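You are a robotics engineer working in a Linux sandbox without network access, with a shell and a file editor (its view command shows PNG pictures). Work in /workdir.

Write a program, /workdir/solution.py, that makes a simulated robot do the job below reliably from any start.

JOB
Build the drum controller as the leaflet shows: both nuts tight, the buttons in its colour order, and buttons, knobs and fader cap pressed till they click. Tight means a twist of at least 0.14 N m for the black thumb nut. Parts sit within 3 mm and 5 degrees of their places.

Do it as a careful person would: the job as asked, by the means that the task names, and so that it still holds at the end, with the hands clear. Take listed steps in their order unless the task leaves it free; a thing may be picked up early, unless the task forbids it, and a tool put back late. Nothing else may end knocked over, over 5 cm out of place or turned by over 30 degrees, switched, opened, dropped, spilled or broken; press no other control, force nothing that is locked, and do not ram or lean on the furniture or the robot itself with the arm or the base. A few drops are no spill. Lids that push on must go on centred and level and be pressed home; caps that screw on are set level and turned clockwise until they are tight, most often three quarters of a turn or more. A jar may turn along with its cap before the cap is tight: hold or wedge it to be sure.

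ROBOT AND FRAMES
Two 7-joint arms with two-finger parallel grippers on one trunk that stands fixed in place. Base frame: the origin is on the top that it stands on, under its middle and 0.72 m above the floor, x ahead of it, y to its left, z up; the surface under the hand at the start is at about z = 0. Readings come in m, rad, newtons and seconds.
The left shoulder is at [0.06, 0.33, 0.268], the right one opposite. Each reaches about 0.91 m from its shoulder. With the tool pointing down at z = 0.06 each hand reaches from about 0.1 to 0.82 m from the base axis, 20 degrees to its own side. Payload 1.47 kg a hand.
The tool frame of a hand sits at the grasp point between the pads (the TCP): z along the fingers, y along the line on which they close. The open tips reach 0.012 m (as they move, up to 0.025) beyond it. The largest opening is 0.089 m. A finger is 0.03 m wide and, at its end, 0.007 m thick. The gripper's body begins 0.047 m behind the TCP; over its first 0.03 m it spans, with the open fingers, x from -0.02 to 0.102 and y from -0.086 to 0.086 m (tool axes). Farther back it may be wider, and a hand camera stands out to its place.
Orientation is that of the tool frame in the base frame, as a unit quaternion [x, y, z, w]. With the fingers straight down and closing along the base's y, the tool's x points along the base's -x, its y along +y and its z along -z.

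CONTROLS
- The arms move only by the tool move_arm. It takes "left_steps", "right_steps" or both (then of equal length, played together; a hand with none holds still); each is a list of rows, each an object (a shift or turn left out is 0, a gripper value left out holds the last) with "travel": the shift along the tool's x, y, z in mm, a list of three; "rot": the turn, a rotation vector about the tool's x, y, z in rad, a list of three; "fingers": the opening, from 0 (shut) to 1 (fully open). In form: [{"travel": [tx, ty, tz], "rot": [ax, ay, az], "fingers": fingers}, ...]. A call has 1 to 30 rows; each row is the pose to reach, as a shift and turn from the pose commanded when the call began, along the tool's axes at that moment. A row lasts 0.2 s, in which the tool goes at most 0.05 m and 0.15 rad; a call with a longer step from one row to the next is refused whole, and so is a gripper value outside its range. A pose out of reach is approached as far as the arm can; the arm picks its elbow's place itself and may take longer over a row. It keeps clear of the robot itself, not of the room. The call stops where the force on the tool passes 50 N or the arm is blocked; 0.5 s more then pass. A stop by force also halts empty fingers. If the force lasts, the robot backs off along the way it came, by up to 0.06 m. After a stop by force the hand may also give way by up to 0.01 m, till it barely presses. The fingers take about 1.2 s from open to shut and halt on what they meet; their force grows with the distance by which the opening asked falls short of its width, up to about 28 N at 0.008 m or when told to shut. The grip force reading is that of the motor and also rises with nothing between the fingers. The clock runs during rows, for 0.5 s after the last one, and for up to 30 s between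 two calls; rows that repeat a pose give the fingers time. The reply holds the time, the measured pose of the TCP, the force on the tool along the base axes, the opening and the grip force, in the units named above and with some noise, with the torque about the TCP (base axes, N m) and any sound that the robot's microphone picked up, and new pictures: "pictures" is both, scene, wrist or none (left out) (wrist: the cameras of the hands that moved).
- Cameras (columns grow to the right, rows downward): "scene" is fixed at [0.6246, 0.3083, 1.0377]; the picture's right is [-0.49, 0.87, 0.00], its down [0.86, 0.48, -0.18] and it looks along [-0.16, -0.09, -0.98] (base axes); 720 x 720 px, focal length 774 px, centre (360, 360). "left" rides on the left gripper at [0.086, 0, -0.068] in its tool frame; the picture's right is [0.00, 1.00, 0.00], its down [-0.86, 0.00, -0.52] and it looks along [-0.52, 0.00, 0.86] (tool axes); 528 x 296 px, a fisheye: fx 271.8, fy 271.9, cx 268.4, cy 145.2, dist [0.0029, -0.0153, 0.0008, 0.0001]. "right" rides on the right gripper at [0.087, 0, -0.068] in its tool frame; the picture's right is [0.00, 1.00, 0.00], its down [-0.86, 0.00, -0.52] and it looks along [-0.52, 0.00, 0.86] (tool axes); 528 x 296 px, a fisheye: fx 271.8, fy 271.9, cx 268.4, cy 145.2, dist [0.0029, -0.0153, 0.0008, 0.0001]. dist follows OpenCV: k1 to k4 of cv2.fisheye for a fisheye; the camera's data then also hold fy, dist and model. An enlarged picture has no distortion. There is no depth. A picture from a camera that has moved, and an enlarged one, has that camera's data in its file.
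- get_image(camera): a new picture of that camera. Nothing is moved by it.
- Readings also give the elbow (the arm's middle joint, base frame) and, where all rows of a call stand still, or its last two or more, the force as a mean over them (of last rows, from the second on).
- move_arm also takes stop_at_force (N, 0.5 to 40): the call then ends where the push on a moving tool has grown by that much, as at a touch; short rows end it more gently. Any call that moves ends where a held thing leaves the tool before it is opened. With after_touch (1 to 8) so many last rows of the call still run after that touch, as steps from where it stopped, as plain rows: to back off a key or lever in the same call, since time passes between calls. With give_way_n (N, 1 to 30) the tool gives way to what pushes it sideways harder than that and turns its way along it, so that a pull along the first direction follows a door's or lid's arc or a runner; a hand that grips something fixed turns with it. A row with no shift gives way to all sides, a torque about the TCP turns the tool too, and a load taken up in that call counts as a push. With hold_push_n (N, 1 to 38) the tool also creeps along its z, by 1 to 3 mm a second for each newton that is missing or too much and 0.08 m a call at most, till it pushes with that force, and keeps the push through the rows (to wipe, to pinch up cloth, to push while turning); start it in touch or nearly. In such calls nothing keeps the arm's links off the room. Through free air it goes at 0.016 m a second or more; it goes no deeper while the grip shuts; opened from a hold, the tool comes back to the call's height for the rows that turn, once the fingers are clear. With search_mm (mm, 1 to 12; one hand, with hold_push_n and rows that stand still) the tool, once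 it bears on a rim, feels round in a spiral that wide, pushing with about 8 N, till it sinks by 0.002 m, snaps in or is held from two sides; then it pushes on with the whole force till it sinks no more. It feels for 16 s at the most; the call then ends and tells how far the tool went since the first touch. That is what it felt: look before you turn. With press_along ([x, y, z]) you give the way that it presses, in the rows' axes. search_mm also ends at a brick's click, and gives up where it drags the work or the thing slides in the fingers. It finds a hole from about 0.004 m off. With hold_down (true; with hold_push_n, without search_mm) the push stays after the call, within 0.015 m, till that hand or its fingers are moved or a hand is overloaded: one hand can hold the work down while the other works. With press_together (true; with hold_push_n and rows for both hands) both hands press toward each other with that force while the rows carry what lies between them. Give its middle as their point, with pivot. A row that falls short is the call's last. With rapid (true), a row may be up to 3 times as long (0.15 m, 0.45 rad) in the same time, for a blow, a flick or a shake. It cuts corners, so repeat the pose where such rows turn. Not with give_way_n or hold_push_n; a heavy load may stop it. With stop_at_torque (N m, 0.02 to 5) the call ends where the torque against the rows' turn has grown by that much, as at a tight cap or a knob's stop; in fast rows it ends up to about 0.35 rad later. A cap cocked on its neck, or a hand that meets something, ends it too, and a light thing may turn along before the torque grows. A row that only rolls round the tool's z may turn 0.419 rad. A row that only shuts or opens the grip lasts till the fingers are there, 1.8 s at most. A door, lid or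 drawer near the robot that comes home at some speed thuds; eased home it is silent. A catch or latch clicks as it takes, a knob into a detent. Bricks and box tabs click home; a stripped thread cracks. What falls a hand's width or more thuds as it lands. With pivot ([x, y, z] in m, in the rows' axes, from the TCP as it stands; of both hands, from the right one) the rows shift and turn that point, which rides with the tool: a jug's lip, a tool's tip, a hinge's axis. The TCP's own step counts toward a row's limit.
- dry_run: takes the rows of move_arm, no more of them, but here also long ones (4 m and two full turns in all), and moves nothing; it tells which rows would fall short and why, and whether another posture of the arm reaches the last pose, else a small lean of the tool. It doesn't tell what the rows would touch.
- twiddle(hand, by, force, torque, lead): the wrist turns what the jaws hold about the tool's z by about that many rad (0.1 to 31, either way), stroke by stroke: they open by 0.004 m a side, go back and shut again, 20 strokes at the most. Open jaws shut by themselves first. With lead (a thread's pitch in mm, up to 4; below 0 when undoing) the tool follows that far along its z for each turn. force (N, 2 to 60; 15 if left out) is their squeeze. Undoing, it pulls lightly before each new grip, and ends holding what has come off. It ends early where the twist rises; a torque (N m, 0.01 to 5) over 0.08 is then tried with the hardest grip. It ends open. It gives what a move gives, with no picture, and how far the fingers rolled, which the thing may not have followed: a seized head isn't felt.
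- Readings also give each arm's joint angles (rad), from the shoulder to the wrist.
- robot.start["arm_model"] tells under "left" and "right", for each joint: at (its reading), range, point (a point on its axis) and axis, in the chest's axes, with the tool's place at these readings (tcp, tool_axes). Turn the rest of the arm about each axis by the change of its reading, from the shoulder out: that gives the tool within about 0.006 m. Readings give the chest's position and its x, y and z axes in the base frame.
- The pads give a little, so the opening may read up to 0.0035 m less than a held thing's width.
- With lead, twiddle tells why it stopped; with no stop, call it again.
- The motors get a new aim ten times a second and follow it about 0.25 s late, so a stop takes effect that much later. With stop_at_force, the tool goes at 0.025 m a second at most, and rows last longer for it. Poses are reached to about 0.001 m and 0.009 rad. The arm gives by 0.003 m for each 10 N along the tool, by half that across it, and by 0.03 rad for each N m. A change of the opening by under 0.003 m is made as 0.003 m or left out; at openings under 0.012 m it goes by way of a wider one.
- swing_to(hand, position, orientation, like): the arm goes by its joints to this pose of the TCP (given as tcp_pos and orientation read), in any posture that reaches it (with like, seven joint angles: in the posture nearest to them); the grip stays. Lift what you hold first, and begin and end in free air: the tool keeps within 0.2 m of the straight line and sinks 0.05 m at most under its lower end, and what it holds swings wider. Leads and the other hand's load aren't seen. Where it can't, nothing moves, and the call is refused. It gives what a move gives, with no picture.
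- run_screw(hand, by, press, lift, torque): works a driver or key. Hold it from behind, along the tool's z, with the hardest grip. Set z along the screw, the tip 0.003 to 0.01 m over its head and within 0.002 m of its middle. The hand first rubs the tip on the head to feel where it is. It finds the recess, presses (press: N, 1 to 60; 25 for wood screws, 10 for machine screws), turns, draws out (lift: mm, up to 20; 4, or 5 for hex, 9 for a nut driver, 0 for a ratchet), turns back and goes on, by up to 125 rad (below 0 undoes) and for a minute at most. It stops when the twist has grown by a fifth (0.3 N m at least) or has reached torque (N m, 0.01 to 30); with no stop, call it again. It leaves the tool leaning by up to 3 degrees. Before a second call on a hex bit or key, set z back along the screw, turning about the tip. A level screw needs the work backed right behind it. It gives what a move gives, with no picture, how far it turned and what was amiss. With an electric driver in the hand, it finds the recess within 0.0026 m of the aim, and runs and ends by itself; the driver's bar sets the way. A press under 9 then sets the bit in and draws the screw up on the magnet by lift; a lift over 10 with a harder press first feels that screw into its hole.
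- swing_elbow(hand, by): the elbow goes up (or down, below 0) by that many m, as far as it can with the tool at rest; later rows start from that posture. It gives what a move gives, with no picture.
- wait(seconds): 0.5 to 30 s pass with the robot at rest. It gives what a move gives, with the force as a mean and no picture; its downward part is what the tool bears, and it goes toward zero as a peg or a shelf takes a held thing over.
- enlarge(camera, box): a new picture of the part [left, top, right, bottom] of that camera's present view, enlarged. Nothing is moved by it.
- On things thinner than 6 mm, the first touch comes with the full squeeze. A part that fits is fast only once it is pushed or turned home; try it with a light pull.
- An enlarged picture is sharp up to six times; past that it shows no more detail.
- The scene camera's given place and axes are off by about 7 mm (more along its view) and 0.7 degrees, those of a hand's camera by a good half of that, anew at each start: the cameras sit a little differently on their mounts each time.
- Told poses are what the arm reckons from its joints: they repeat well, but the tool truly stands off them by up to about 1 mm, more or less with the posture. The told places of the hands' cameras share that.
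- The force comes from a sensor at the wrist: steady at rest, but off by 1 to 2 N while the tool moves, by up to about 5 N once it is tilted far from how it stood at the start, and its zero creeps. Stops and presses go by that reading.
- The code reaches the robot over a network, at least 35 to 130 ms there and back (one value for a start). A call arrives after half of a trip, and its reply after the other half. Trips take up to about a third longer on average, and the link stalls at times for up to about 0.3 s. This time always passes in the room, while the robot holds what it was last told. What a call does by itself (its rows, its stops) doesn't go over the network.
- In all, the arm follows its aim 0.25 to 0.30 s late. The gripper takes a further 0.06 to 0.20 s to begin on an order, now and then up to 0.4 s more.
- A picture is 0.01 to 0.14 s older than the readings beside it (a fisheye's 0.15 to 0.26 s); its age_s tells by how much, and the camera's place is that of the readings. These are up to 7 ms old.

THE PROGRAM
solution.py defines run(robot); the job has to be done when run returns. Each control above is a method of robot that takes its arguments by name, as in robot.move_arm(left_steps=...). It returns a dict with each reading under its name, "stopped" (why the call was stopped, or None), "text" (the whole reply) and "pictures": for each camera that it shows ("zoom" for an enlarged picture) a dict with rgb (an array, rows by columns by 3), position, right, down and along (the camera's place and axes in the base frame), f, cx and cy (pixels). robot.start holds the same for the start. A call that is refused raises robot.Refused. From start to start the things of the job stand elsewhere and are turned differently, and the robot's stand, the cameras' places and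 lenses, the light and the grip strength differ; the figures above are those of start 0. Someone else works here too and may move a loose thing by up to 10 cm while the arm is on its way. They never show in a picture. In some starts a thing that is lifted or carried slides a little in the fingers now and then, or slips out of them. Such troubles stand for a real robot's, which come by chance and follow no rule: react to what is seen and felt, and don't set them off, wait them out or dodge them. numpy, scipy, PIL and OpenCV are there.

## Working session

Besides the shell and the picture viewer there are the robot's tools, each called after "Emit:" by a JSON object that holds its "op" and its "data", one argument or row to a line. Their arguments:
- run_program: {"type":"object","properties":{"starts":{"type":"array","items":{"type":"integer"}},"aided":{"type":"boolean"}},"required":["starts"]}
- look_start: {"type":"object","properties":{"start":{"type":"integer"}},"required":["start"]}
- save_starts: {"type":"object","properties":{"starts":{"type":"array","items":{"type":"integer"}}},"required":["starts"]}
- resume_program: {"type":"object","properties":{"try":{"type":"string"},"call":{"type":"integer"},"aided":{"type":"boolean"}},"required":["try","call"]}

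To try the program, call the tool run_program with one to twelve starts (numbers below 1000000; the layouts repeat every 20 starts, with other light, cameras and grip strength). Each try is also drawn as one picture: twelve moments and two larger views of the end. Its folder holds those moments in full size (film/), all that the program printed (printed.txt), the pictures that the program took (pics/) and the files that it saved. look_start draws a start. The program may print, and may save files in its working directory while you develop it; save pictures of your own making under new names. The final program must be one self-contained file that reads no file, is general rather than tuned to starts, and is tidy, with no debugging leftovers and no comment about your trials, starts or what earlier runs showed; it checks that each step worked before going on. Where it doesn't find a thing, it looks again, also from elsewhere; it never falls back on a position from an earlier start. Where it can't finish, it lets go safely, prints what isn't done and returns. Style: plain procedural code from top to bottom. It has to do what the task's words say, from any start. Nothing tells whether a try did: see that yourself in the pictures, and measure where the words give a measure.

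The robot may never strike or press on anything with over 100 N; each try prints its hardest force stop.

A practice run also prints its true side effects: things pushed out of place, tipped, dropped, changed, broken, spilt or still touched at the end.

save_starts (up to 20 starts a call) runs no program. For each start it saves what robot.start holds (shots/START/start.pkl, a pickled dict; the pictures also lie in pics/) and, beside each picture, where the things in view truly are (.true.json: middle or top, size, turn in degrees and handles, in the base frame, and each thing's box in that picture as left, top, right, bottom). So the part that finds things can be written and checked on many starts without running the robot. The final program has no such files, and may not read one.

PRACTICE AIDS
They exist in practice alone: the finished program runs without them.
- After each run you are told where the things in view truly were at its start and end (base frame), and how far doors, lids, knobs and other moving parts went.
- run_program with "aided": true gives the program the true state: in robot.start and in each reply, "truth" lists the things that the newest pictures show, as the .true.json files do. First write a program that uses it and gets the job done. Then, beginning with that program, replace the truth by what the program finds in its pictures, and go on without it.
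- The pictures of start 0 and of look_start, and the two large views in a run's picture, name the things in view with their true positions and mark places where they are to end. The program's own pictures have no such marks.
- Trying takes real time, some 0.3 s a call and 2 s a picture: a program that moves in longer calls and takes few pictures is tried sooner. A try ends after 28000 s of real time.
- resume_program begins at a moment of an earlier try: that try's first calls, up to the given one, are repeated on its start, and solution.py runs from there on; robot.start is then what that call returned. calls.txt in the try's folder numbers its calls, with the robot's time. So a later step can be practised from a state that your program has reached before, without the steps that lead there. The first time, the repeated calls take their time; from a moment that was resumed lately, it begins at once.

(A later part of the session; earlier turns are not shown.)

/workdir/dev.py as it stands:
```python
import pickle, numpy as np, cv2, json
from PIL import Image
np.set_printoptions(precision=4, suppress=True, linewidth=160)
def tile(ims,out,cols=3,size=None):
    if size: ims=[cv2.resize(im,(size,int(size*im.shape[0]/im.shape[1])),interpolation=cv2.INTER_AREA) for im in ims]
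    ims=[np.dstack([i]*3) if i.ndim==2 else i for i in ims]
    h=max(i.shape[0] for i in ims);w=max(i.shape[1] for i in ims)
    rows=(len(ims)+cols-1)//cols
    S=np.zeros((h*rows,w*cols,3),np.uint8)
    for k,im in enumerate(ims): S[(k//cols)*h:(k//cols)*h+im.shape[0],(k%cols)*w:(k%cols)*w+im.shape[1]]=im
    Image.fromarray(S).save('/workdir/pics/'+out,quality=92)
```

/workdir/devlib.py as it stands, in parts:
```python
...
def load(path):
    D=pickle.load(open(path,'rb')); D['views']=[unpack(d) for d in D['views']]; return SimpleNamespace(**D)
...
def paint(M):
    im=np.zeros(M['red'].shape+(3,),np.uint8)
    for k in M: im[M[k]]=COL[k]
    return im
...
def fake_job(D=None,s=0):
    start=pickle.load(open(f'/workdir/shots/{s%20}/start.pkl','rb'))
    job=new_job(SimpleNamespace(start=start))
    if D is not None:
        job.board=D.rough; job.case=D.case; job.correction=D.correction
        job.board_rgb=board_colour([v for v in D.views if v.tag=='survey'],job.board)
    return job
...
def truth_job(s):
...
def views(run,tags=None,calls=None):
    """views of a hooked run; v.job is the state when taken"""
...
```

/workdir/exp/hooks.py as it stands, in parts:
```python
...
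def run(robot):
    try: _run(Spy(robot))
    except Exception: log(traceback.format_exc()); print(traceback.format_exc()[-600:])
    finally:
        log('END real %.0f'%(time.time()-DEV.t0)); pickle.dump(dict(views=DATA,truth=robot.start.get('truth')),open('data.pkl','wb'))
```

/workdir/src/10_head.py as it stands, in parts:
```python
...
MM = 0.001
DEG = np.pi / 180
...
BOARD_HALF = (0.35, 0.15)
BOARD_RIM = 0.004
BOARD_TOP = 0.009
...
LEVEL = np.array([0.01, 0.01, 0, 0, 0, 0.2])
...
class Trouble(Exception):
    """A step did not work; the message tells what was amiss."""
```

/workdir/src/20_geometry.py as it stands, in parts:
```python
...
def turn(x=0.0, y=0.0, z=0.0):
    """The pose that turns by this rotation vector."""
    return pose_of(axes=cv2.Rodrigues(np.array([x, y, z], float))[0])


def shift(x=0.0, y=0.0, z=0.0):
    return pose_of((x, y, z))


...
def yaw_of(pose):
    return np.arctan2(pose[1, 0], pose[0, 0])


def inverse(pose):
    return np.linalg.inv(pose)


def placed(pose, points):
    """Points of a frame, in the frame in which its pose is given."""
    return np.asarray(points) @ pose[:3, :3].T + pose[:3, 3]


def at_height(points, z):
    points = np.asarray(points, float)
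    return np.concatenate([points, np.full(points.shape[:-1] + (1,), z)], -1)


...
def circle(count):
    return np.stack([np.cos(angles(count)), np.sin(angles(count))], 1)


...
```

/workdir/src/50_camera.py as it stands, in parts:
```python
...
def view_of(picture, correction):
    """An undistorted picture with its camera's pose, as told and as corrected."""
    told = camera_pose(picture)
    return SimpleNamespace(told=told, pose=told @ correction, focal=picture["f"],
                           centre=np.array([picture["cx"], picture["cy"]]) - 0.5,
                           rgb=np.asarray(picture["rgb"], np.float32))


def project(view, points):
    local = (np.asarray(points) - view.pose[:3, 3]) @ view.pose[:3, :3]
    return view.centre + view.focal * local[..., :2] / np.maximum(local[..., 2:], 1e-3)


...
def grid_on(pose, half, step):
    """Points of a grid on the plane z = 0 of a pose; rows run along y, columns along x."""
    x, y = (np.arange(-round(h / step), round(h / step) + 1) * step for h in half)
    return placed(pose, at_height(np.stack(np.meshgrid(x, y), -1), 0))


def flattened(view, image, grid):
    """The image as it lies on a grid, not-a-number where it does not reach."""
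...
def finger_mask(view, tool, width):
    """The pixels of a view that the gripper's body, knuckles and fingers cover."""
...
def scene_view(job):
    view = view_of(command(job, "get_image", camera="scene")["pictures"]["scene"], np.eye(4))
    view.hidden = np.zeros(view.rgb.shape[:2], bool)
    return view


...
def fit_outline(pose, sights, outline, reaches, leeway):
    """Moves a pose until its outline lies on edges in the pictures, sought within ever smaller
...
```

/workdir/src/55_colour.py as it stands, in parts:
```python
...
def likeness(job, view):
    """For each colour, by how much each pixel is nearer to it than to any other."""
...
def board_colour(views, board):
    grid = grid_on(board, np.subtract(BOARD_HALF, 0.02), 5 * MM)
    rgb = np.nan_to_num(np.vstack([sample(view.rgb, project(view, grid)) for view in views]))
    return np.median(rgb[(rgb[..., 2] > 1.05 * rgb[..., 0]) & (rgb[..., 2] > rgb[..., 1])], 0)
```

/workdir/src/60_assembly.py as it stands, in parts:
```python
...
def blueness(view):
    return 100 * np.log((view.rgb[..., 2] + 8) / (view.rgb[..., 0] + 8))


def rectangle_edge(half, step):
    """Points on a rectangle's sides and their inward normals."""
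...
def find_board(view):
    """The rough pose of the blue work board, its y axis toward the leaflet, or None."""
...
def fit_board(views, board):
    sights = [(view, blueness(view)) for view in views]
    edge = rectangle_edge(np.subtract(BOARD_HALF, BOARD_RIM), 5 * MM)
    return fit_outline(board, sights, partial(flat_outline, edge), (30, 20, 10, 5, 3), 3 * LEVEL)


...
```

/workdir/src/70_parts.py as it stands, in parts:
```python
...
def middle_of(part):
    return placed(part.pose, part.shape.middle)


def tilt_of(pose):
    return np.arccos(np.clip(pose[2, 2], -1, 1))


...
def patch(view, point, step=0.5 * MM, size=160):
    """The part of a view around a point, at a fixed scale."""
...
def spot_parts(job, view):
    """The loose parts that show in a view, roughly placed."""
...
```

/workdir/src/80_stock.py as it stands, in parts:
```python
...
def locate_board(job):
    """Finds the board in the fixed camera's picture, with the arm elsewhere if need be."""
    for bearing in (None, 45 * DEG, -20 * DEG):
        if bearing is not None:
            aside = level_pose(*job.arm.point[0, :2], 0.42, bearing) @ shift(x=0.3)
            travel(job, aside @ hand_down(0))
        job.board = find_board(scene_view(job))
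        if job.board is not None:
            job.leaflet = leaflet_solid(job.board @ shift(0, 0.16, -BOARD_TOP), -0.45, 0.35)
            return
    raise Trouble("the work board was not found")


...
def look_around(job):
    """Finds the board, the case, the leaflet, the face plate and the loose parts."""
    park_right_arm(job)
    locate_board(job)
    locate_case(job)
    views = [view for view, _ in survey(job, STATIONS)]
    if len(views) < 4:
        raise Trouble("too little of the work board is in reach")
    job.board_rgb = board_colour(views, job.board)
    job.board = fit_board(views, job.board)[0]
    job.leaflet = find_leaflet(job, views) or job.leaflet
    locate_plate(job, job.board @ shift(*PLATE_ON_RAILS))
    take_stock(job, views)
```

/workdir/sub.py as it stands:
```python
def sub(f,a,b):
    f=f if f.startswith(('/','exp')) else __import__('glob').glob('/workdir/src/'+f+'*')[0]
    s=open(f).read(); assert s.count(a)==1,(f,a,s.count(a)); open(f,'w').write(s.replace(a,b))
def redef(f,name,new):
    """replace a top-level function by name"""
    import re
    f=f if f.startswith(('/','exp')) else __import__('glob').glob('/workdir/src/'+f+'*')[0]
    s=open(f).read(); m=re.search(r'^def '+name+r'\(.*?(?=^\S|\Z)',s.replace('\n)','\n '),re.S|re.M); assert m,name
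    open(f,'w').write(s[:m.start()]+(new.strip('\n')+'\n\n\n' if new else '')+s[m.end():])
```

```bash
cd /workdir && cut -c1-175 runs/027_start79/log.txt | head -100 | grep -v "REFUSED"
```

```text
   0    0.0  look_around 
   6    9.3   calibrate_camera 
  51   69.4   locate_plate 
  55   76.8    fit_loose_plate -> 1.00 [ 0.8  -0.01 11.14] [ 0.38 -0.13 -0.37] [e[-1.33 -0.49 -0.66] t0] w88.7 f0
  55   76.8    fit_loose_plate -> 1.00 [-0.7  -0.12 -0.86] [ 0.38 -0.13 -0.37] [e[-1.33 -0.49 -0.66] t0] w88.7 f0
  55   76.8    fit_loose_plate -> 1.00 [  3.67   1.72 -20.86] [ 0.38 -0.13 -0.37] [e[-1.33 -0.49 -0.66] t0] w88.7 f0
  55   76.8    fit_loose_plate -> 0.19 [ -5.94   8.99 -27.97] [ 8.06 -7.64 -1.28] [e[62.79 18.33  8.  ] t0] w88.7 f0
  55   76.8   take_stock 
  64  109.6    inspect -> (0.71) green button [820. 317.  13.] t82 s0.77 [green drum button e[-1.36 -0.38 -0.58] t82]
  75  126.8    inspect -> (0.52) blue button [676. 341.  14.] t82 s0.56 [blue drum button e[-1.48  0.41 -0.17] t82]
  83  138.1    inspect -> (0.89) red button [602. 276.  24.] t0 s0.90 [red drum button e[-1.2   0.36  0.3 ] t0]
  93  152.3    inspect -> (0.84) white button [517. 258.  24.] t84 s0.03 
 103  167.8    inspect -> (0.77) black thumb nut [472. 341.  10.] t30 s0.72 [black thumb nut e[-1.75  0.27  0.67] t29]
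 109  178.4    inspect -> (0.84) white button [394. 295.  24.] t0 s0.76 [white drum button e[-1.55  0.15  0.3 ] t0]
 115  186.5    inspect -> (0.67) black fader cap [346.  80.  16.] t0 s0.70 [fader cap e[-0.98  1.2  -0.5 ] t0]
 124  199.6    inspect -> (0.68) orange knob [364. 366.  10.] t85 s0.77 [orange encoder knob e[-1.27  0.42  0.31] t86]
 130  209.6    inspect -> (0.67) white button [324. 214.  24.] t0 s0.53 [yellow drum button e[-1.45  0.53  0.3 ] t0]
 136  219.2    inspect -> (0.87) green button [313. 140.  24.] t0 s0.88 [green drum button e[-0.68  0.86  0.3 ] t0]
 142  229.3    inspect -> (0.72) black thumb nut [297. 362.   7.] t0 s0.82 [black thumb nut e[-0.95 -0.35 -0.03] t0]
 149  241.4    inspect -> (0.91) red button [244. 263.  24.] t0 s0.87 [red drum button e[-1.03  0.52  0.3 ] t0]
 155  252.1    inspect -> (0.61) orange knob [214. 206.  18.] t0 s0.73 [orange encoder knob e[-1.5   0.32 -0.45] t0]
 155  252.1   take_stock -> 12 parts
 155  252.1  lay_plate 
 155  252.1   take_plate 
 160  259.9    fit_loose_plate -> 1.00 [-0.69 -1.61  0.07] [-0.24 -0.28  0.13] [e[-0.45  0.99 -0.6 ] t0] w30.4 f0
 165  267.7    fit_loose_plate -> 0.89 [-0.7  -1.55 -1.78] [ 0.03 -1.23  0.97] [e[-0.24  1.31 -0.79] t1] w7.9 f28
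 166  270.9   lower_plate 
 168  272.5    fit_loose_plate -> 0.94 [0.07 0.19 0.04] [ 0.02 -0.19  0.08] [e[-0.83  1.16 -0.82] t1] w7.9 f28
 171  276.5    fit_loose_plate -> 0.99 [-0.02 -0.05 -0.46] [-0.03 -0.1   0.02] [e[-0.12  1.77 -1.01] t0] w7.9 f28
 174  279.2    fit_loose_plate -> 0.99 [ 0.01 -0.04 -0.07] [-0.01 -0.04  0.02] [e[-0.12  1.8  -1.07] t0] w7.9 f28
 177  281.9    fit_loose_plate -> 0.99 [ 0.14 -0.25  0.24] [0.05 0.06 0.01] [e[-0.6   1.72 -0.35] t1] w7.9 f28
 180  284.5    fit_loose_plate -> 0.96 [-0.19  0.13 -0.26] [-0.05 -0.08  0.01] [e[-0.7   1.91 -0.64] t1] w7.9 f28
 183  287.2    fit_loose_plate -> 0.99 [-0.11 -0.35  0.06] [ 0.03 -0.    0.04] [e[-0.02  1.76 -0.53] t0] w7.9 f28
 186  289.9    fit_loose_plate -> 0.99 [ 0.18  0.63 -0.35] [-0.05 -0.08 -0.03] [e[-0.23  1.1  -1.01] t0] w7.9 f27
 189  292.5    fit_loose_plate -> 0.98 [-0.08  0.02  0.31] [-0.01  0.06 -0.01] [e[-0.58  1.75 -0.79] t0] w7.9 f28
 191  294.3    * move_arm {'stop_at_force': 6} tcp [396.1 166.2  89.3] F [-0.6, -0.1, -2.6] w 0.0079   stopped in row 7 (left hand): touch
 193  297.9    fit_loose_plate -> 1.00 [ 0.04 -0.67 -0.36] [ 0.3  -0.13  0.14] [e[-0.83  1.99 -0.98] t0] w7.9 f28
 194  299.5   lower_plate 
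 196  301.2    fit_loose_plate -> 0.93 [ 0.47  0.14 -0.08] [ 0.06 -0.03  0.08] [e[-0.52  1.06 -0.46] t0] w7.9 f28
 199  304.0    fit_loose_plate -> 0.94 [-0.74  0.06 -0.  ] [ 0.04 -0.05 -0.13] [e[-0.82  1.81 -1.13] t1] w7.9 f28
 202  306.7    fit_loose_plate -> 0.99 [ 0.2   0.13 -0.03] [-0.02 -0.07  0.09] [e[-0.17  1.83 -0.97] t0] w7.9 f28
 205  309.3    fit_loose_plate -> 0.99 [ 0.01 -0.12 -0.04] [-0.02 -0.03  0.01] [e[-0.16  1.84 -1.01] t0] w7.9 f28
 208  312.0    fit_loose_plate -> 0.99 [ 0.07 -0.14  0.25] [-0.04  0.15 -0.02] [e[-0.23  1.89 -0.61] t1] w7.9 f28
 211  314.7    fit_loose_plate -> 0.99 [ 0.13  0.42 -0.28] [-0.04 -0.15 -0.05] [e[-1.05  1.77 -0.26] t0] w7.9 f28
 214  317.4    fit_loose_plate -> 0.97 [-0.04 -0.55  0.05] [0.02 0.09 0.17] [e[-1.06  1.04 -0.62] t0] w7.9 f28
 215  317.4    * move_arm {'stop_at_force': 6} tcp [396.7 165.8  89.5] F [-0.4, 0.2, -2.5] w 0.0079   stopped in row 6 (left hand): touch
 217  321.1    fit_loose_plate -> 1.00 [-0.21  0.61  0.04] [ 1.82  0.09 -0.35] [e[-0.16  1.59 -0.58] t2] w7.9 f28
 218  322.7   lower_plate 
 220  324.4    fit_loose_plate -> 0.95 [ 0.04 -0.03  0.01] [ 0.06 -0.01  0.02] [e[-0.39  1.74 -0.78] t2] w7.9 f27
 223  327.2    fit_loose_plate -> 0.94 [0.14 0.18 0.01] [ 0.08 -0.12  0.14] [e[-0.29  1.57 -1.07] t0] w7.9 f28
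 226  329.9    fit_loose_plate -> 0.94 [ 0.03  0.   -0.15] [-0.08 -0.02  0.05] [e[-0.15  1.82 -0.59] t1] w7.9 f28
 229  332.6    fit_loose_plate -> 0.94 [ 0.13 -0.09  0.08] [ 0.08  0.   -0.02] [e[-0.69  1.53 -0.51] t1] w7.9 f28
 232  335.2    fit_loose_plate -> 0.94 [-0.08  0.15 -0.06] [-0.05  0.02 -0.05] [e[-0.6   1.62 -0.47] t1] w7.9 f28
 235  337.9    fit_loose_plate -> 0.95 [ 0.12  0.25 -0.25] [ 0.01 -0.02  0.01] [e[-0.83  1.18 -1.22] t1] w7.9 f28
 238  340.6    fit_loose_plate -> 0.94 [-0.65 -0.2   0.15] [-0.01  0.02  0.  ] [e[ 0.23  1.82 -1.07] t1] w7.9 f28
 241  343.3    fit_loose_plate -> 0.99 [ 0.54 -0.15  0.15] [0.01 0.01 0.01] [e[-0.84  1.8  -0.69] t0] w7.9 f28
 243  344.5    * move_arm {'stop_at_force': 6} tcp [396.8 165.1  90.1] F [-0.3, 0.1, -2.5] w 0.0079   stopped in row 6 (left hand): touch
 245  348.0    fit_loose_plate -> 1.00 [-0.36  0.35 -0.14] [ 1.11  0.07 -0.15] [e[-0.81  1.38 -0.71] t1] w7.9 f28
 246  349.7   !! TROUBLE in lay_plate : the face plate did not go over the studs
 246  349.7  recover 
 247  351.3   put_plate_back 
 252  363.5   locate_plate 
 255  367.3    fit_loose_plate -> 1.00 [ 1.58  0.68 11.24] [ 0.5  -0.21 -0.67] [e[-1.47  0.85 -0.56] t0] w17.6 f0
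 255  367.3    fit_loose_plate -> 1.00 [ 0.08  0.57 -0.76] [ 0.5  -0.21 -0.67] [e[-1.47  0.85 -0.56] t0] w17.6 f0
 255  367.3    fit_loose_plate -> 1.00 [ -7.55   1.28 -20.76] [ 0.5  -0.2   0.83] [e[-1.47  0.84 -0.56] t0] w17.6 f0
 255  367.3    fit_loose_plate -> 0.15 [-1.5   0.72  1.85] [-11.01  -4.68  -0.43] [e[-155.25    4.01   37.79] t0] w17.6 f0
 258  376.9   calibrate_camera 
 303  436.9   take_stock 
 309  452.7    inspect -> (0.73) orange knob [214. 206.  18.] t0 s0.70 [orange encoder knob e[-1.    0.1  -0.45] t0]
 309  452.7   take_stock -> 12 parts
 309  452.7  lay_plate 
 309  452.7   take_plate 
 314  460.6    fit_loose_plate -> 0.99 [-0.49 -0.4  -0.94] [-0.33 -0.16 -0.09] [e[-0.92  1.12 -1.5 ] t0] w29.5 f0
 319  469.4    fit_loose_plate -> 0.89 [-0.57 -1.22 -2.01] [-0.08 -1.07  0.63] [e[-0.28  1.23 -1.23] t1] w7.9 f28
 320  471.8   lower_plate 
 322  473.5    fit_loose_plate -> 0.94 [-0.04  0.01 -0.54] [ 0.05 -0.25  0.17] [e[-0.46  0.86 -1.6 ] t0] w7.9 f28
 325  476.9    fit_loose_plate -> 0.94 [-0.47 -0.21  0.32] [-0.07  0.02 -0.03] [e[-0.35  0.87 -1.13] t1] w7.9 f28
 328  479.6    fit_loose_plate -> 0.98 [ 0.23 -0.44 -0.31] [-0.07 -0.09  0.09] [e[-0.86  1.29 -1.94] t0] w7.9 f28
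 331  484.3    fit_loose_plate -> 0.98 [-0.05  0.   -0.11] [ 0.03 -0.1   0.14] [e[-0.76  1.42 -1.42] t0] w7.9 f28
 333  487.6   locate_plate 
 336  491.4    fit_loose_plate -> 0.26 [ 4.16 -5.25 24.07] [-8.62 -1.23 -0.79] [e[70.4  59.02 -9.88] t0] w17.6 f0
 336  491.4    fit_loose_plate -> 0.83 [ 0.71 -0.35 20.42] [ 0.55 -0.06 -1.99] [e[-1.56  0.16 -1.38] t0] w17.6 f0
 336  491.4    fit_loose_plate -> 0.83 [ 0.72 -0.33  0.43] [ 0.55 -0.05 -0.49] [e[-1.56  0.16 -1.37] t0] w17.6 f0
 336  491.4    fit_loose_plate -> 0.83 [ -2.24  -0.68 -15.58] [ 0.55 -0.04  2.51] [e[-1.56  0.16 -1.38] t0] w17.6 f0
 336  491.4  fit_small_part ======== black thumb nut [-99.  48.] real 684
 336  491.4   search_parts 
 337  499.4    look_at_work 
 340  502.2     fit_plate -> 0.93 [-0.02 -0.24 -1.61] [0. 0. 0.]
 365  535.1    take_stock 
 372  556.0     inspect -> (0.82) black thumb nut [297. 363.   7.] t0 s0.82 [black thumb nut e[-1.08  0.87 -0.03] t0]
 372  556.0    take_stock -> 12 parts
 372  556.0    spot_on_plate 
 385  588.1    inspect -> (0.29) yellow button [392. 220.  24.] t81 s0.03 
 400  613.0    inspect -> (0.29) yellow button [348. 169.  24.] t0 s0.02 
 410  627.5    inspect -> (0.29) yellow button [645. 146.  74.] t88 s0.00 
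 442  680.7   stand_in_reach 
 442  680.7    take_hold black thumb nut [472. 341.  10.] t30 s0.72 [black thumb nut e[-1.75  0.27  0.67] t29] lean 9 w22 cost 0.9 drop 0.0 right 30
 446  692.0     score in take_hold 0.77
 448  695.7    take_hold -> w 22.0
 449  697.4    set_down 
```

```bash
cd /workdir && cat runs/027_start77/pics/011_zoom.json | head -c 700; echo; ls runs/027_start77/pics | grep zoom.png | head -24 | tr '\n' ' '; cat >> devlib.py <<'E'
def pic_views(run,lo=0,hi=10**9,correction=np.eye(4)):
    """views from the pictures of any run (open fingers assumed)"""
    D=f'/workdir/runs/{run}/pics/'; s=int(run.split('start')[1].split('_')[0]); job=fake_job(None,s); out=[]
    for f in sorted(glob.glob(D+'*_zoom.png'),key=lambda f:int(f.split('/')[-1].split('_')[0])):
        n=int(f.split('/')[-1].split('_')[0])
        if not lo<=n<=hi: continue
        J=json.load(open(f[:-3]+'json')); J['rgb']=np.array(Image.open(f).convert('RGB')); v=view_of(J,correction); v.call=n
        v.tool=v.told@inverse(job.mount); v.hidden=finger_mask(v,v.tool,0.0888); out.append(v)
    return out
E
cat > exp/g7.py <<'E'
from devlib import *
R='027_start77'
J=json.load(open(f'runs/{R}/pics/003_scene.json')); J['rgb']=np.array(Image.open(f'runs/{R}/pics/003_scene.png').convert('RGB')); sv=view_of(J,np.eye(4)); sv.hidden=np.zeros((720,720),bool)
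rough=find_board(sv); tb=truth_job(17)[0].board
def err(b): e=inverse(tb)@b; return (e[:2,3]*1e3).round(),(yaw_of(e)/DEG).round(1)
V=pic_views(R,29,52); print(len(V),err(rough))
b,sh=fit_board(V,rough); print(err(b),sh,board_colour(V,rough))
E=at_height(rectangle_edge(BOARD_HALF,0.01)[0],0)
ims=[]
for v in [sv]+V:
    im=v.rgb.astype(np.uint8).copy()
    for P,c in((rough,(255,0,255)),(b,(0,255,0))):
        for u in project(v,placed(P,E)): cv2.circle(im,tuple(int(x) for x in np.clip(u,-1e4,1e4)),2,c,-1)
    ims.append(im)
tile(ims,'g2.png',3,480)
E
PYTHONWARNINGS=ignore timeout 570 python3 -c "exec(open('exp/g7.py').read())"
```

```text
{"position": [0.4113, 0.1773, 0.2063], "right": [-0.5939, 0.8046, -0.0041], "down": [0.6877, 0.5102, 0.5165], "along": [0.4177, 0.3039, -0.8563], "f": 563.5, "cx": 264.9, "cy": 338.5, "age_s": 0.219}
007_zoom.png 011_zoom.png 014_zoom.png 018_zoom.png 022_zoom.png 025_zoom.png 029_zoom.png 033_zoom.png 036_zoom.png 040_zoom.png 044_zoom.png 047_zoom.png 051_zoom.png 055_zoom.png 058_zoom.png 062_zoom.png 066_zoom.png 070_zoom.png 074_zoom.png 078_zoom.png 082_zoom.png 085_zoom.png 089_zoom.png 093_zoom.png 7 (array([  4., -36.]), np.float64(1.1))
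(array([ -2., -48.]), np.float64(0.3)) 0.4225527953375406 [ 93.1973 116.7188 148.    ]
```

View /workdir/pics/g2.png

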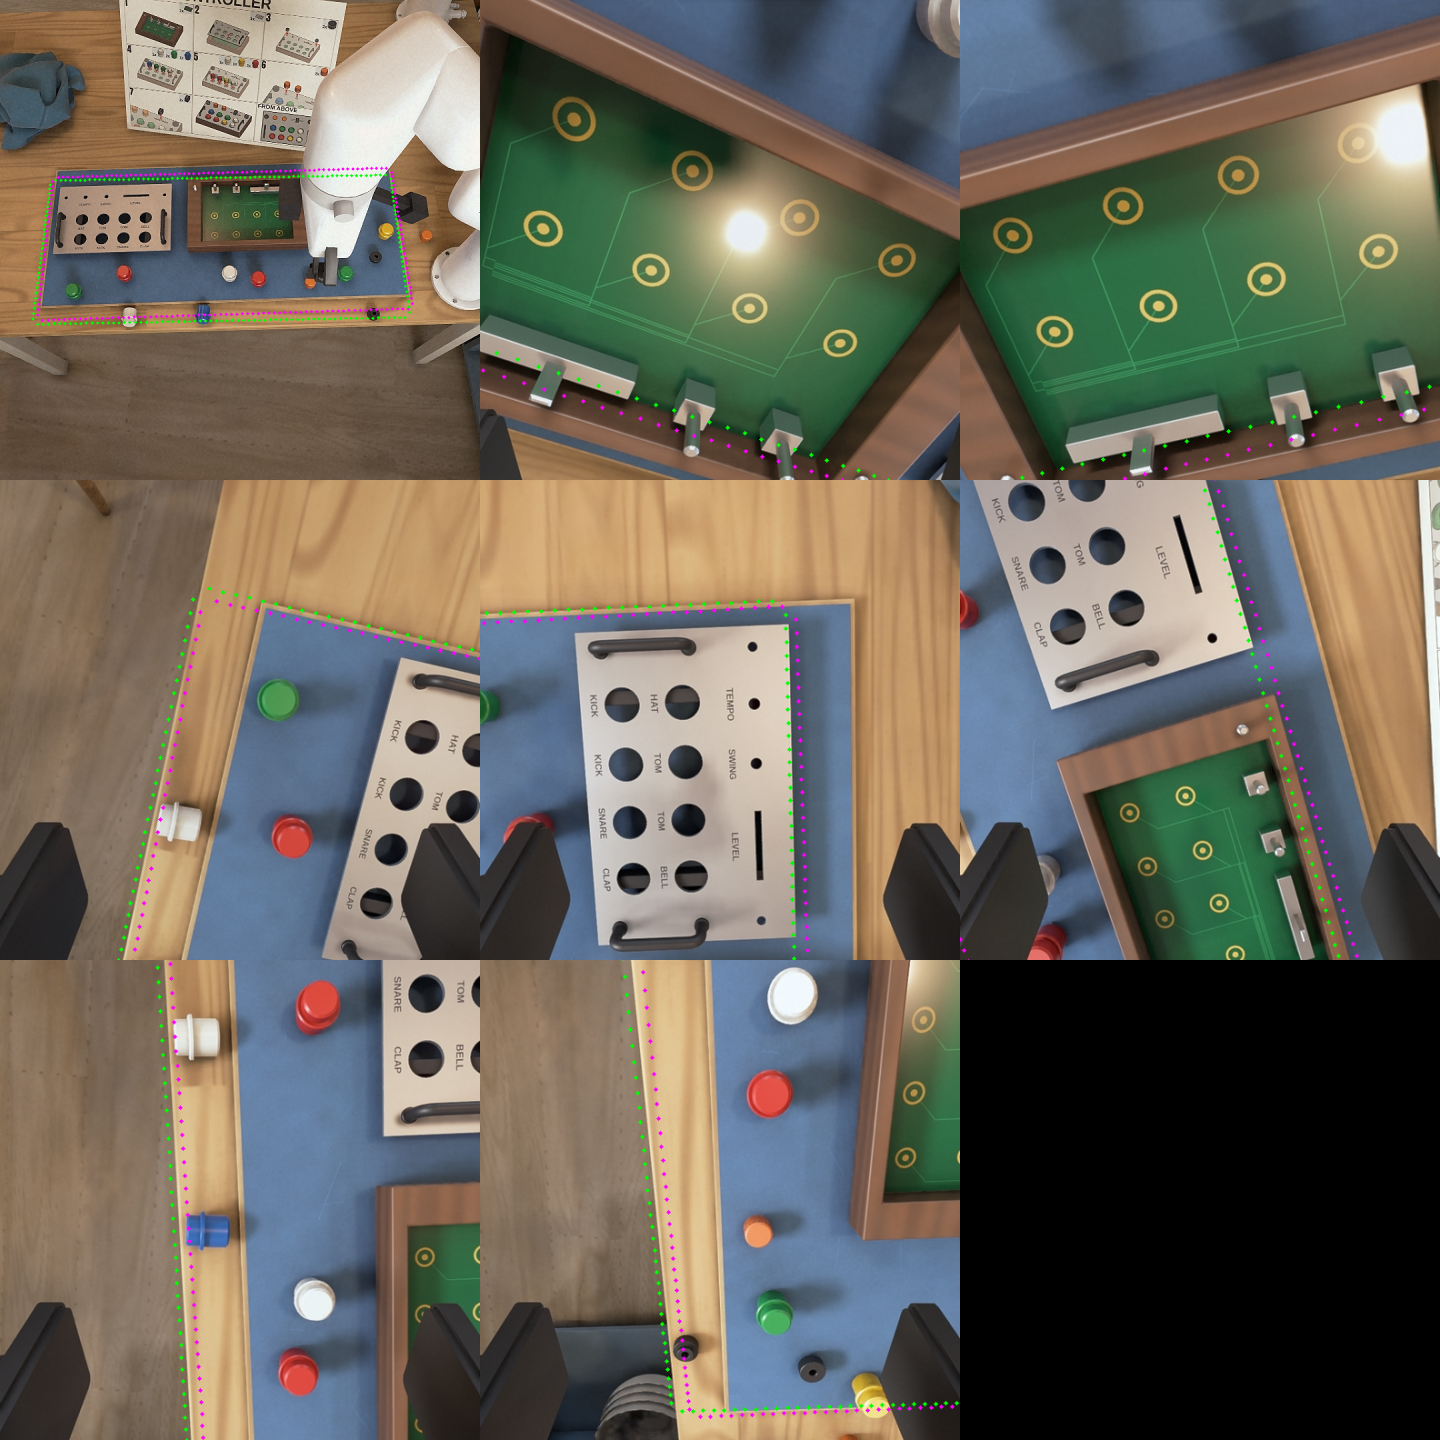

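```bash
cd /workdir && cat > /tmp/e1.py <<'E'
from sub import *
redef('60','find_board','''
def densest_window(values, width):
    """The most values that a window of this width takes in, and the middle of those."""
    values = np.sort(values)
    ends = np.searchsorted(values, values + width)
    first = np.argmax(ends - np.arange(len(values)))
    return ends[first] - first, (values[first] + values[ends[first] - 1]) / 2


def find_board(views):
    """The rough pose of the blue work board, its y axis toward the leaflet, or None. It is the
    pose that covers the most of the largest blue patch."""
    grid = grid_on(shift(0.55, 0.2, BOARD_TOP), (0.6, 0.5), 4 * MM)
    blue = np.any([flattened(view, blueness(view), grid) > 12 for view in views], 0)
    labels, count = ndimage.label(ndimage.binary_opening(ndimage.binary_closing(blue)))
    if count == 0:
        return None
    points = grid[labels == np.argmax(np.bincount(labels[labels > 0]))]
    sides = 2 * np.subtract(BOARD_HALF, BOARD_RIM)
    best, most = None, 0
    for yaw in np.radians(np.arange(90, 270, 0.5)):
        local = placed(turn(z=-yaw), points)[:, :2]
        counts, middle = zip(*map(densest_window, local.T, sides))
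        if sum(counts) > most and np.all(np.ptp(local, axis=0) > 0.9 * sides):
            best, most = turn(z=yaw) @ shift(*middle, BOARD_TOP), sum(counts)
    return best if most > 1.7 * len(points) else None
''')
redef('60','fit_board','''
def fit_board(job, views):
    """Corrects the pose of the board from the hand camera's views of its edges."""
    sights = [(view, blueness(view)) for view in views]
    outline = partial(flat_outline, rectangle_edge(np.subtract(BOARD_HALF, BOARD_RIM), 5 * MM))
    fits = [fit_outline(guess, sights, outline, (20, 10, 5, 3), 3 * LEVEL)
            for guess in (find_board(views), job.board) if guess is not None]
    board, share = max(fits, key=lambda fit: fit[1])
    if share < 0.55:
        raise Trouble("the edges of the work board were not seen well")
    job.board = board
''')
sub('80','find_board(scene_view(job))','find_board([scene_view(job)])')
sub('80','''    job.board_rgb = board_colour(views, job.board)
    job.board = fit_board(views, job.board)[0]
''','''    fit_board(job, views)
    job.board_rgb = board_colour(views, job.board)
''')
E
python3 -c "exec(open('/tmp/e1.py').read())"; cat > exp/g8.py <<'E'
from devlib import *
_fo=fit_outline; SH=[]
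import devlib
def fo(*a): r=_fo(*a); SH.append(round(float(r[1]),2)); return r
devlib.fit_outline=fo
for pat in ('018*','019*','024*','027*'):
  for run in sorted(glob.glob('/workdir/runs/'+pat)):
    R=run.split('/')[-1]; s=int(R.split('start')[1])
    fs=sorted(glob.glob(run+'/pics/*_scene.json'))[1:]; tb=truth_job(s%20)[0].board
    def err(b):
        if b is None: return 'None'
        e=inverse(tb)@b; return '%s %.1f'%((e[:2,3]*1e3).round(),yaw_of(e)/DEG)
    o=[]
    for f in fs[:3]:
        J=json.load(open(f)); J['rgb']=np.array(Image.open(f[:-4]+'png').convert('RGB')); sv=view_of(J,np.eye(4)); rough=find_board([sv]); o.append(err(rough))
    job=fake_job(None,s); job.board=rough
    if R=='027_start77': V=pic_views(R,36,62)
    elif pat=='024*': V=[]
    else:
        V=[]
        for v in views(R):
            if v.tag=='look_closely': break
            if v.tag=='survey' and v.job.case is not None: V.append(v)
        V=V[:-1]
    if V:
        SH.clear(); o.append('| hand '+err(find_board(V))); fit_board(job,V); o.append('fit %s %s'%(err(job.board),SH))
    print(R,*o)
E
PYTHONWARNINGS=ignore timeout 570 python3 -c "exec(open('exp/g8.py').read())"
```

```text
018_start40 [ -3. -11.] 0.5 | hand [ 0. -1.] -0.0 fit [ 0. -0.] 0.1 [0.96, 0.96]
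018_start41 [ 2. 18.] 1.0 | hand [0. 2.] 0.0 fit [1. 2.] 0.5 [0.97, 0.97]
018_start42 [-22.  -4.] -0.5 | hand [ 0. -2.] -0.5 fit [ 0. -1.] -0.4 [0.91, 0.91]
018_start43 [ 16. -13.] -0.5 | hand [-1. -1.] -0.5 fit [-1. -0.] -0.3 [0.96, 0.96]
018_start44 [ 15. -13.] -1.0 | hand [-0.  1.] 0.0 fit [-0.  1.] 0.2 [0.99, 0.99]
018_start45 [-0.  6.] 1.0 | hand [-1.  1.] 0.5 fit [-1.  1.] 0.6 [0.99, 0.99]
018_start46 None [ -5. -19.] -0.0 | hand [ 1. -1.] -0.0 fit [1. 0.] -0.2 [0.96, 0.96]
018_start47 [10. 10.] 0.5 | hand [-0. -0.] -0.0 fit [ 0. -0.] -0.1 [0.96, 0.96]
018_start48 [ -2. -12.] -0.0 | hand [ 0. -1.] -0.0 fit [ 0. -1.] -0.1 [0.97, 0.97]
018_start49 [ 6. -3.] -0.5 | hand [-1. -2.] -0.5 fit [-0. -1.] -0.3 [0.97, 0.97]
019_start42 [-22.  -4.] -0.5 | hand [-0. -2.] -0.5 fit [ 0. -1.] -0.3 [0.92, 0.64]
019_start45 [-0.  6.] 1.0 | hand [-0.  1.] 0.5 fit [-0.  2.] 0.6 [0.99, 0.99]
019_start50 [12.  2.] -0.5 | hand [-1. -2.] -0.5 fit [-1. -2.] -0.6 [0.97, 0.97]
019_start51 [-2. -8.] -0.0 | hand [ 1. -2.] -0.0 fit [ 1. -1.] 0.2 [0.92, 0.92]
019_start52 [-1. -7.] -0.5 | hand [-0. -1.] -0.5 fit [-0. -1.] -0.4 [0.94, 0.94]
019_start53 [-6. 12.] 1.0 | hand [-0.  1.] 0.5 fit [-0.  1.] 0.4 [0.98, 0.98]
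019_start54 [-6.  4.] -1.5 | hand [-0. -1.] -0.5 fit [-0. -1.] -0.3 [0.98, 0.98]
019_start55 [ -4. -26.] -1.0 | hand [ 1. -1.] -0.5 fit [ 1. -1.] -0.4 [0.94, 0.28]
019_start56 [19. -4.] -0.0 | hand [ 0. -1.] -0.0 fit [ 0. -1.] -0.1 [0.98, 0.98]
019_start57 [-7. -5.] -0.0 | hand [0. 2.] -0.0 fit [0. 2.] 0.3 [0.99, 0.99]
019_start58 [ 3. -0.] -1.0 | hand [-0. -0.] -0.0 fit [ 0. -0.] -0.2 [0.97, 0.97]
019_start59 [-14.  -8.] -0.5 | hand [-0. -1.] -0.5 fit [-0. -1.] -0.3 [0.98, 0.98]
024_start60 [-2. 12.] -0.5
024_start61 [ 2. -8.] 0.0
024_start62 [11. -9.] -0.5
024_start63 [-0. -9.] 0.5
024_start64 [6. 3.] -1.0
024_start65 [-1.  3.] -0.5
024_start66 [-1.  3.] 0.5
024_start67 [-11.  -0.] 0.5
024_start68 [ -3. -14.] -0.5
024_start69 [ 10. -14.] -0.5
024_start70 [-14. -20.] -1.0
024_start71 [-4. 15.] 0.5
027_start72 [-13.  -8.] -0.5 | hand [ 0. -2.] -0.5 fit [ 0. -1.] -0.4 [0.94, 0.94]
027_start73 [  9. -10.] -0.0 | hand [0. 1.] 0.5 fit [0. 2.] 0.4 [0.98, 0.98]
027_start74 [10. -1.] 0.5 | hand [-2. -3.] -0.5 fit [-2. -2.] -0.3 [0.98, 0.98]
027_start75 [-9. -3.] -1.0 | hand [ 0. -2.] -0.5 fit [ 0. -2.] -0.3 [0.98, 0.98]
027_start76 [-7. 20.] -0.0 | hand [-1. -1.] -0.0 fit [-0. -1.] -0.1 [0.98, 0.98]
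027_start77 [  3. -18.] 1.0 | hand [-2.  2.] 0.5 fit [-2.  3.] 0.4 [0.94, 0.94]
027_start78 [-8.  6.] -0.0 | hand [-1. -1.] -0.0 fit [-0. -0.] -0.1 [0.96, 0.96]
027_start79 [-0. 13.] -0.0 | hand [ 2. -1.] -0.5 fit [ 1. -0.] -0.3 [0.92, 0.92]
027_start80 [4. 9.] -0.5 | hand [-0. -1.] -0.0 fit [-0. -0.] 0.0 [0.94, 0.94]
027_start81 [-4.  2.] 0.0 | hand [1. 2.] 0.0 fit [1. 2.] 0.4 [0.97, 0.97]
027_start82 [-4.  1.] -1.0 | hand [-0. -2.] -0.5 fit [-0. -1.] -0.5 [0.9, 0.9]
027_start83 [-5.  4.] -0.0 | hand [ 0. -1.] -0.5 fit [ 0. -1.] -0.3 [0.96, 0.96]
```

```bash
cd /workdir && python3 - <<'E'
from sub import *
sub('60','''    if share < 0.55:
        raise Trouble("the edges''','''    if share < 0.7:
        raise Trouble("the edges''')
E
cat > exp/g9.py <<'E'
from devlib import *
R='027_start79'; ims=[]
V=[v for v in views(R,('survey',)) if v.call<55][1:]
job=next(views(R,('look_closely',))).job
for v in V:
    for p in spot_parts(job,v):
        if p.colour in('white','yellow'): print(v.call,p.colour,(middle_of(p)*1e3).round(),int(tilt_of(p.pose)/DEG),round(float(p.score),2))
def lab(v):
    L=likeness(job,v); return paint({k:L[k]>0 for k in L})
for v in V[3:5]+list(views(R,('look_closely',),(127,130,86))): ims+=[v.rgb.astype(np.uint8),lab(v)]
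tile(ims,'g2.png',4,400)
E
PYTHONWARNINGS=ignore timeout 570 python3 -c "exec(open('exp/g9.py').read())"
```

```text
30 white [884. 272.  23.] 81 0.29
30 white [651. 320.  24.] 0 0.32
30 white [652. 325.  23.] 81 0.33
33 white [899. 203.  23.] 81 0.3
39 white [540. 279.  24.] 0 0.83
39 white [463. 338.  14.] 84 0.36
42 yellow [324. 212.  24.] 0 0.65
42 white [541. 281.  24.] 0 0.85
42 white [463. 338.  23.] 81 0.32
42 white [395. 295.  24.] 0 0.84
42 white [337. 350.  14.] 81 0.26
42 white [243. 361.  14.] 81 0.38
45 yellow [324. 213.  24.] 0 0.64
45 white [453. -68.  14.] 81 0.25
45 white [322. 212.  24.] 0 0.64
48 yellow [323. 214.  24.] 0 0.6
48 white [322. 214.  24.] 0 0.65
48 white [203. 204.  23.] 81 0.31
48 white [242. 265.  24.] 0 0.46
51 yellow [325. 215.  24.] 0 0.62
51 white [399. 347.  14.] 77 0.33
51 white [399. 347.  14.] 77 0.33
51 white [389. 347.  14.] 77 0.29
51 white [322. 353.  23.] 81 0.29
51 white [395. 297.  24.] 0 0.61
51 white [325. 215.  24.] 0 0.67
51 white [321. 353.  14.] 77 0.29
51 white [348. 351.  14.] 77 0.26
51 white [212. 204.  15.] 180 0.34
```

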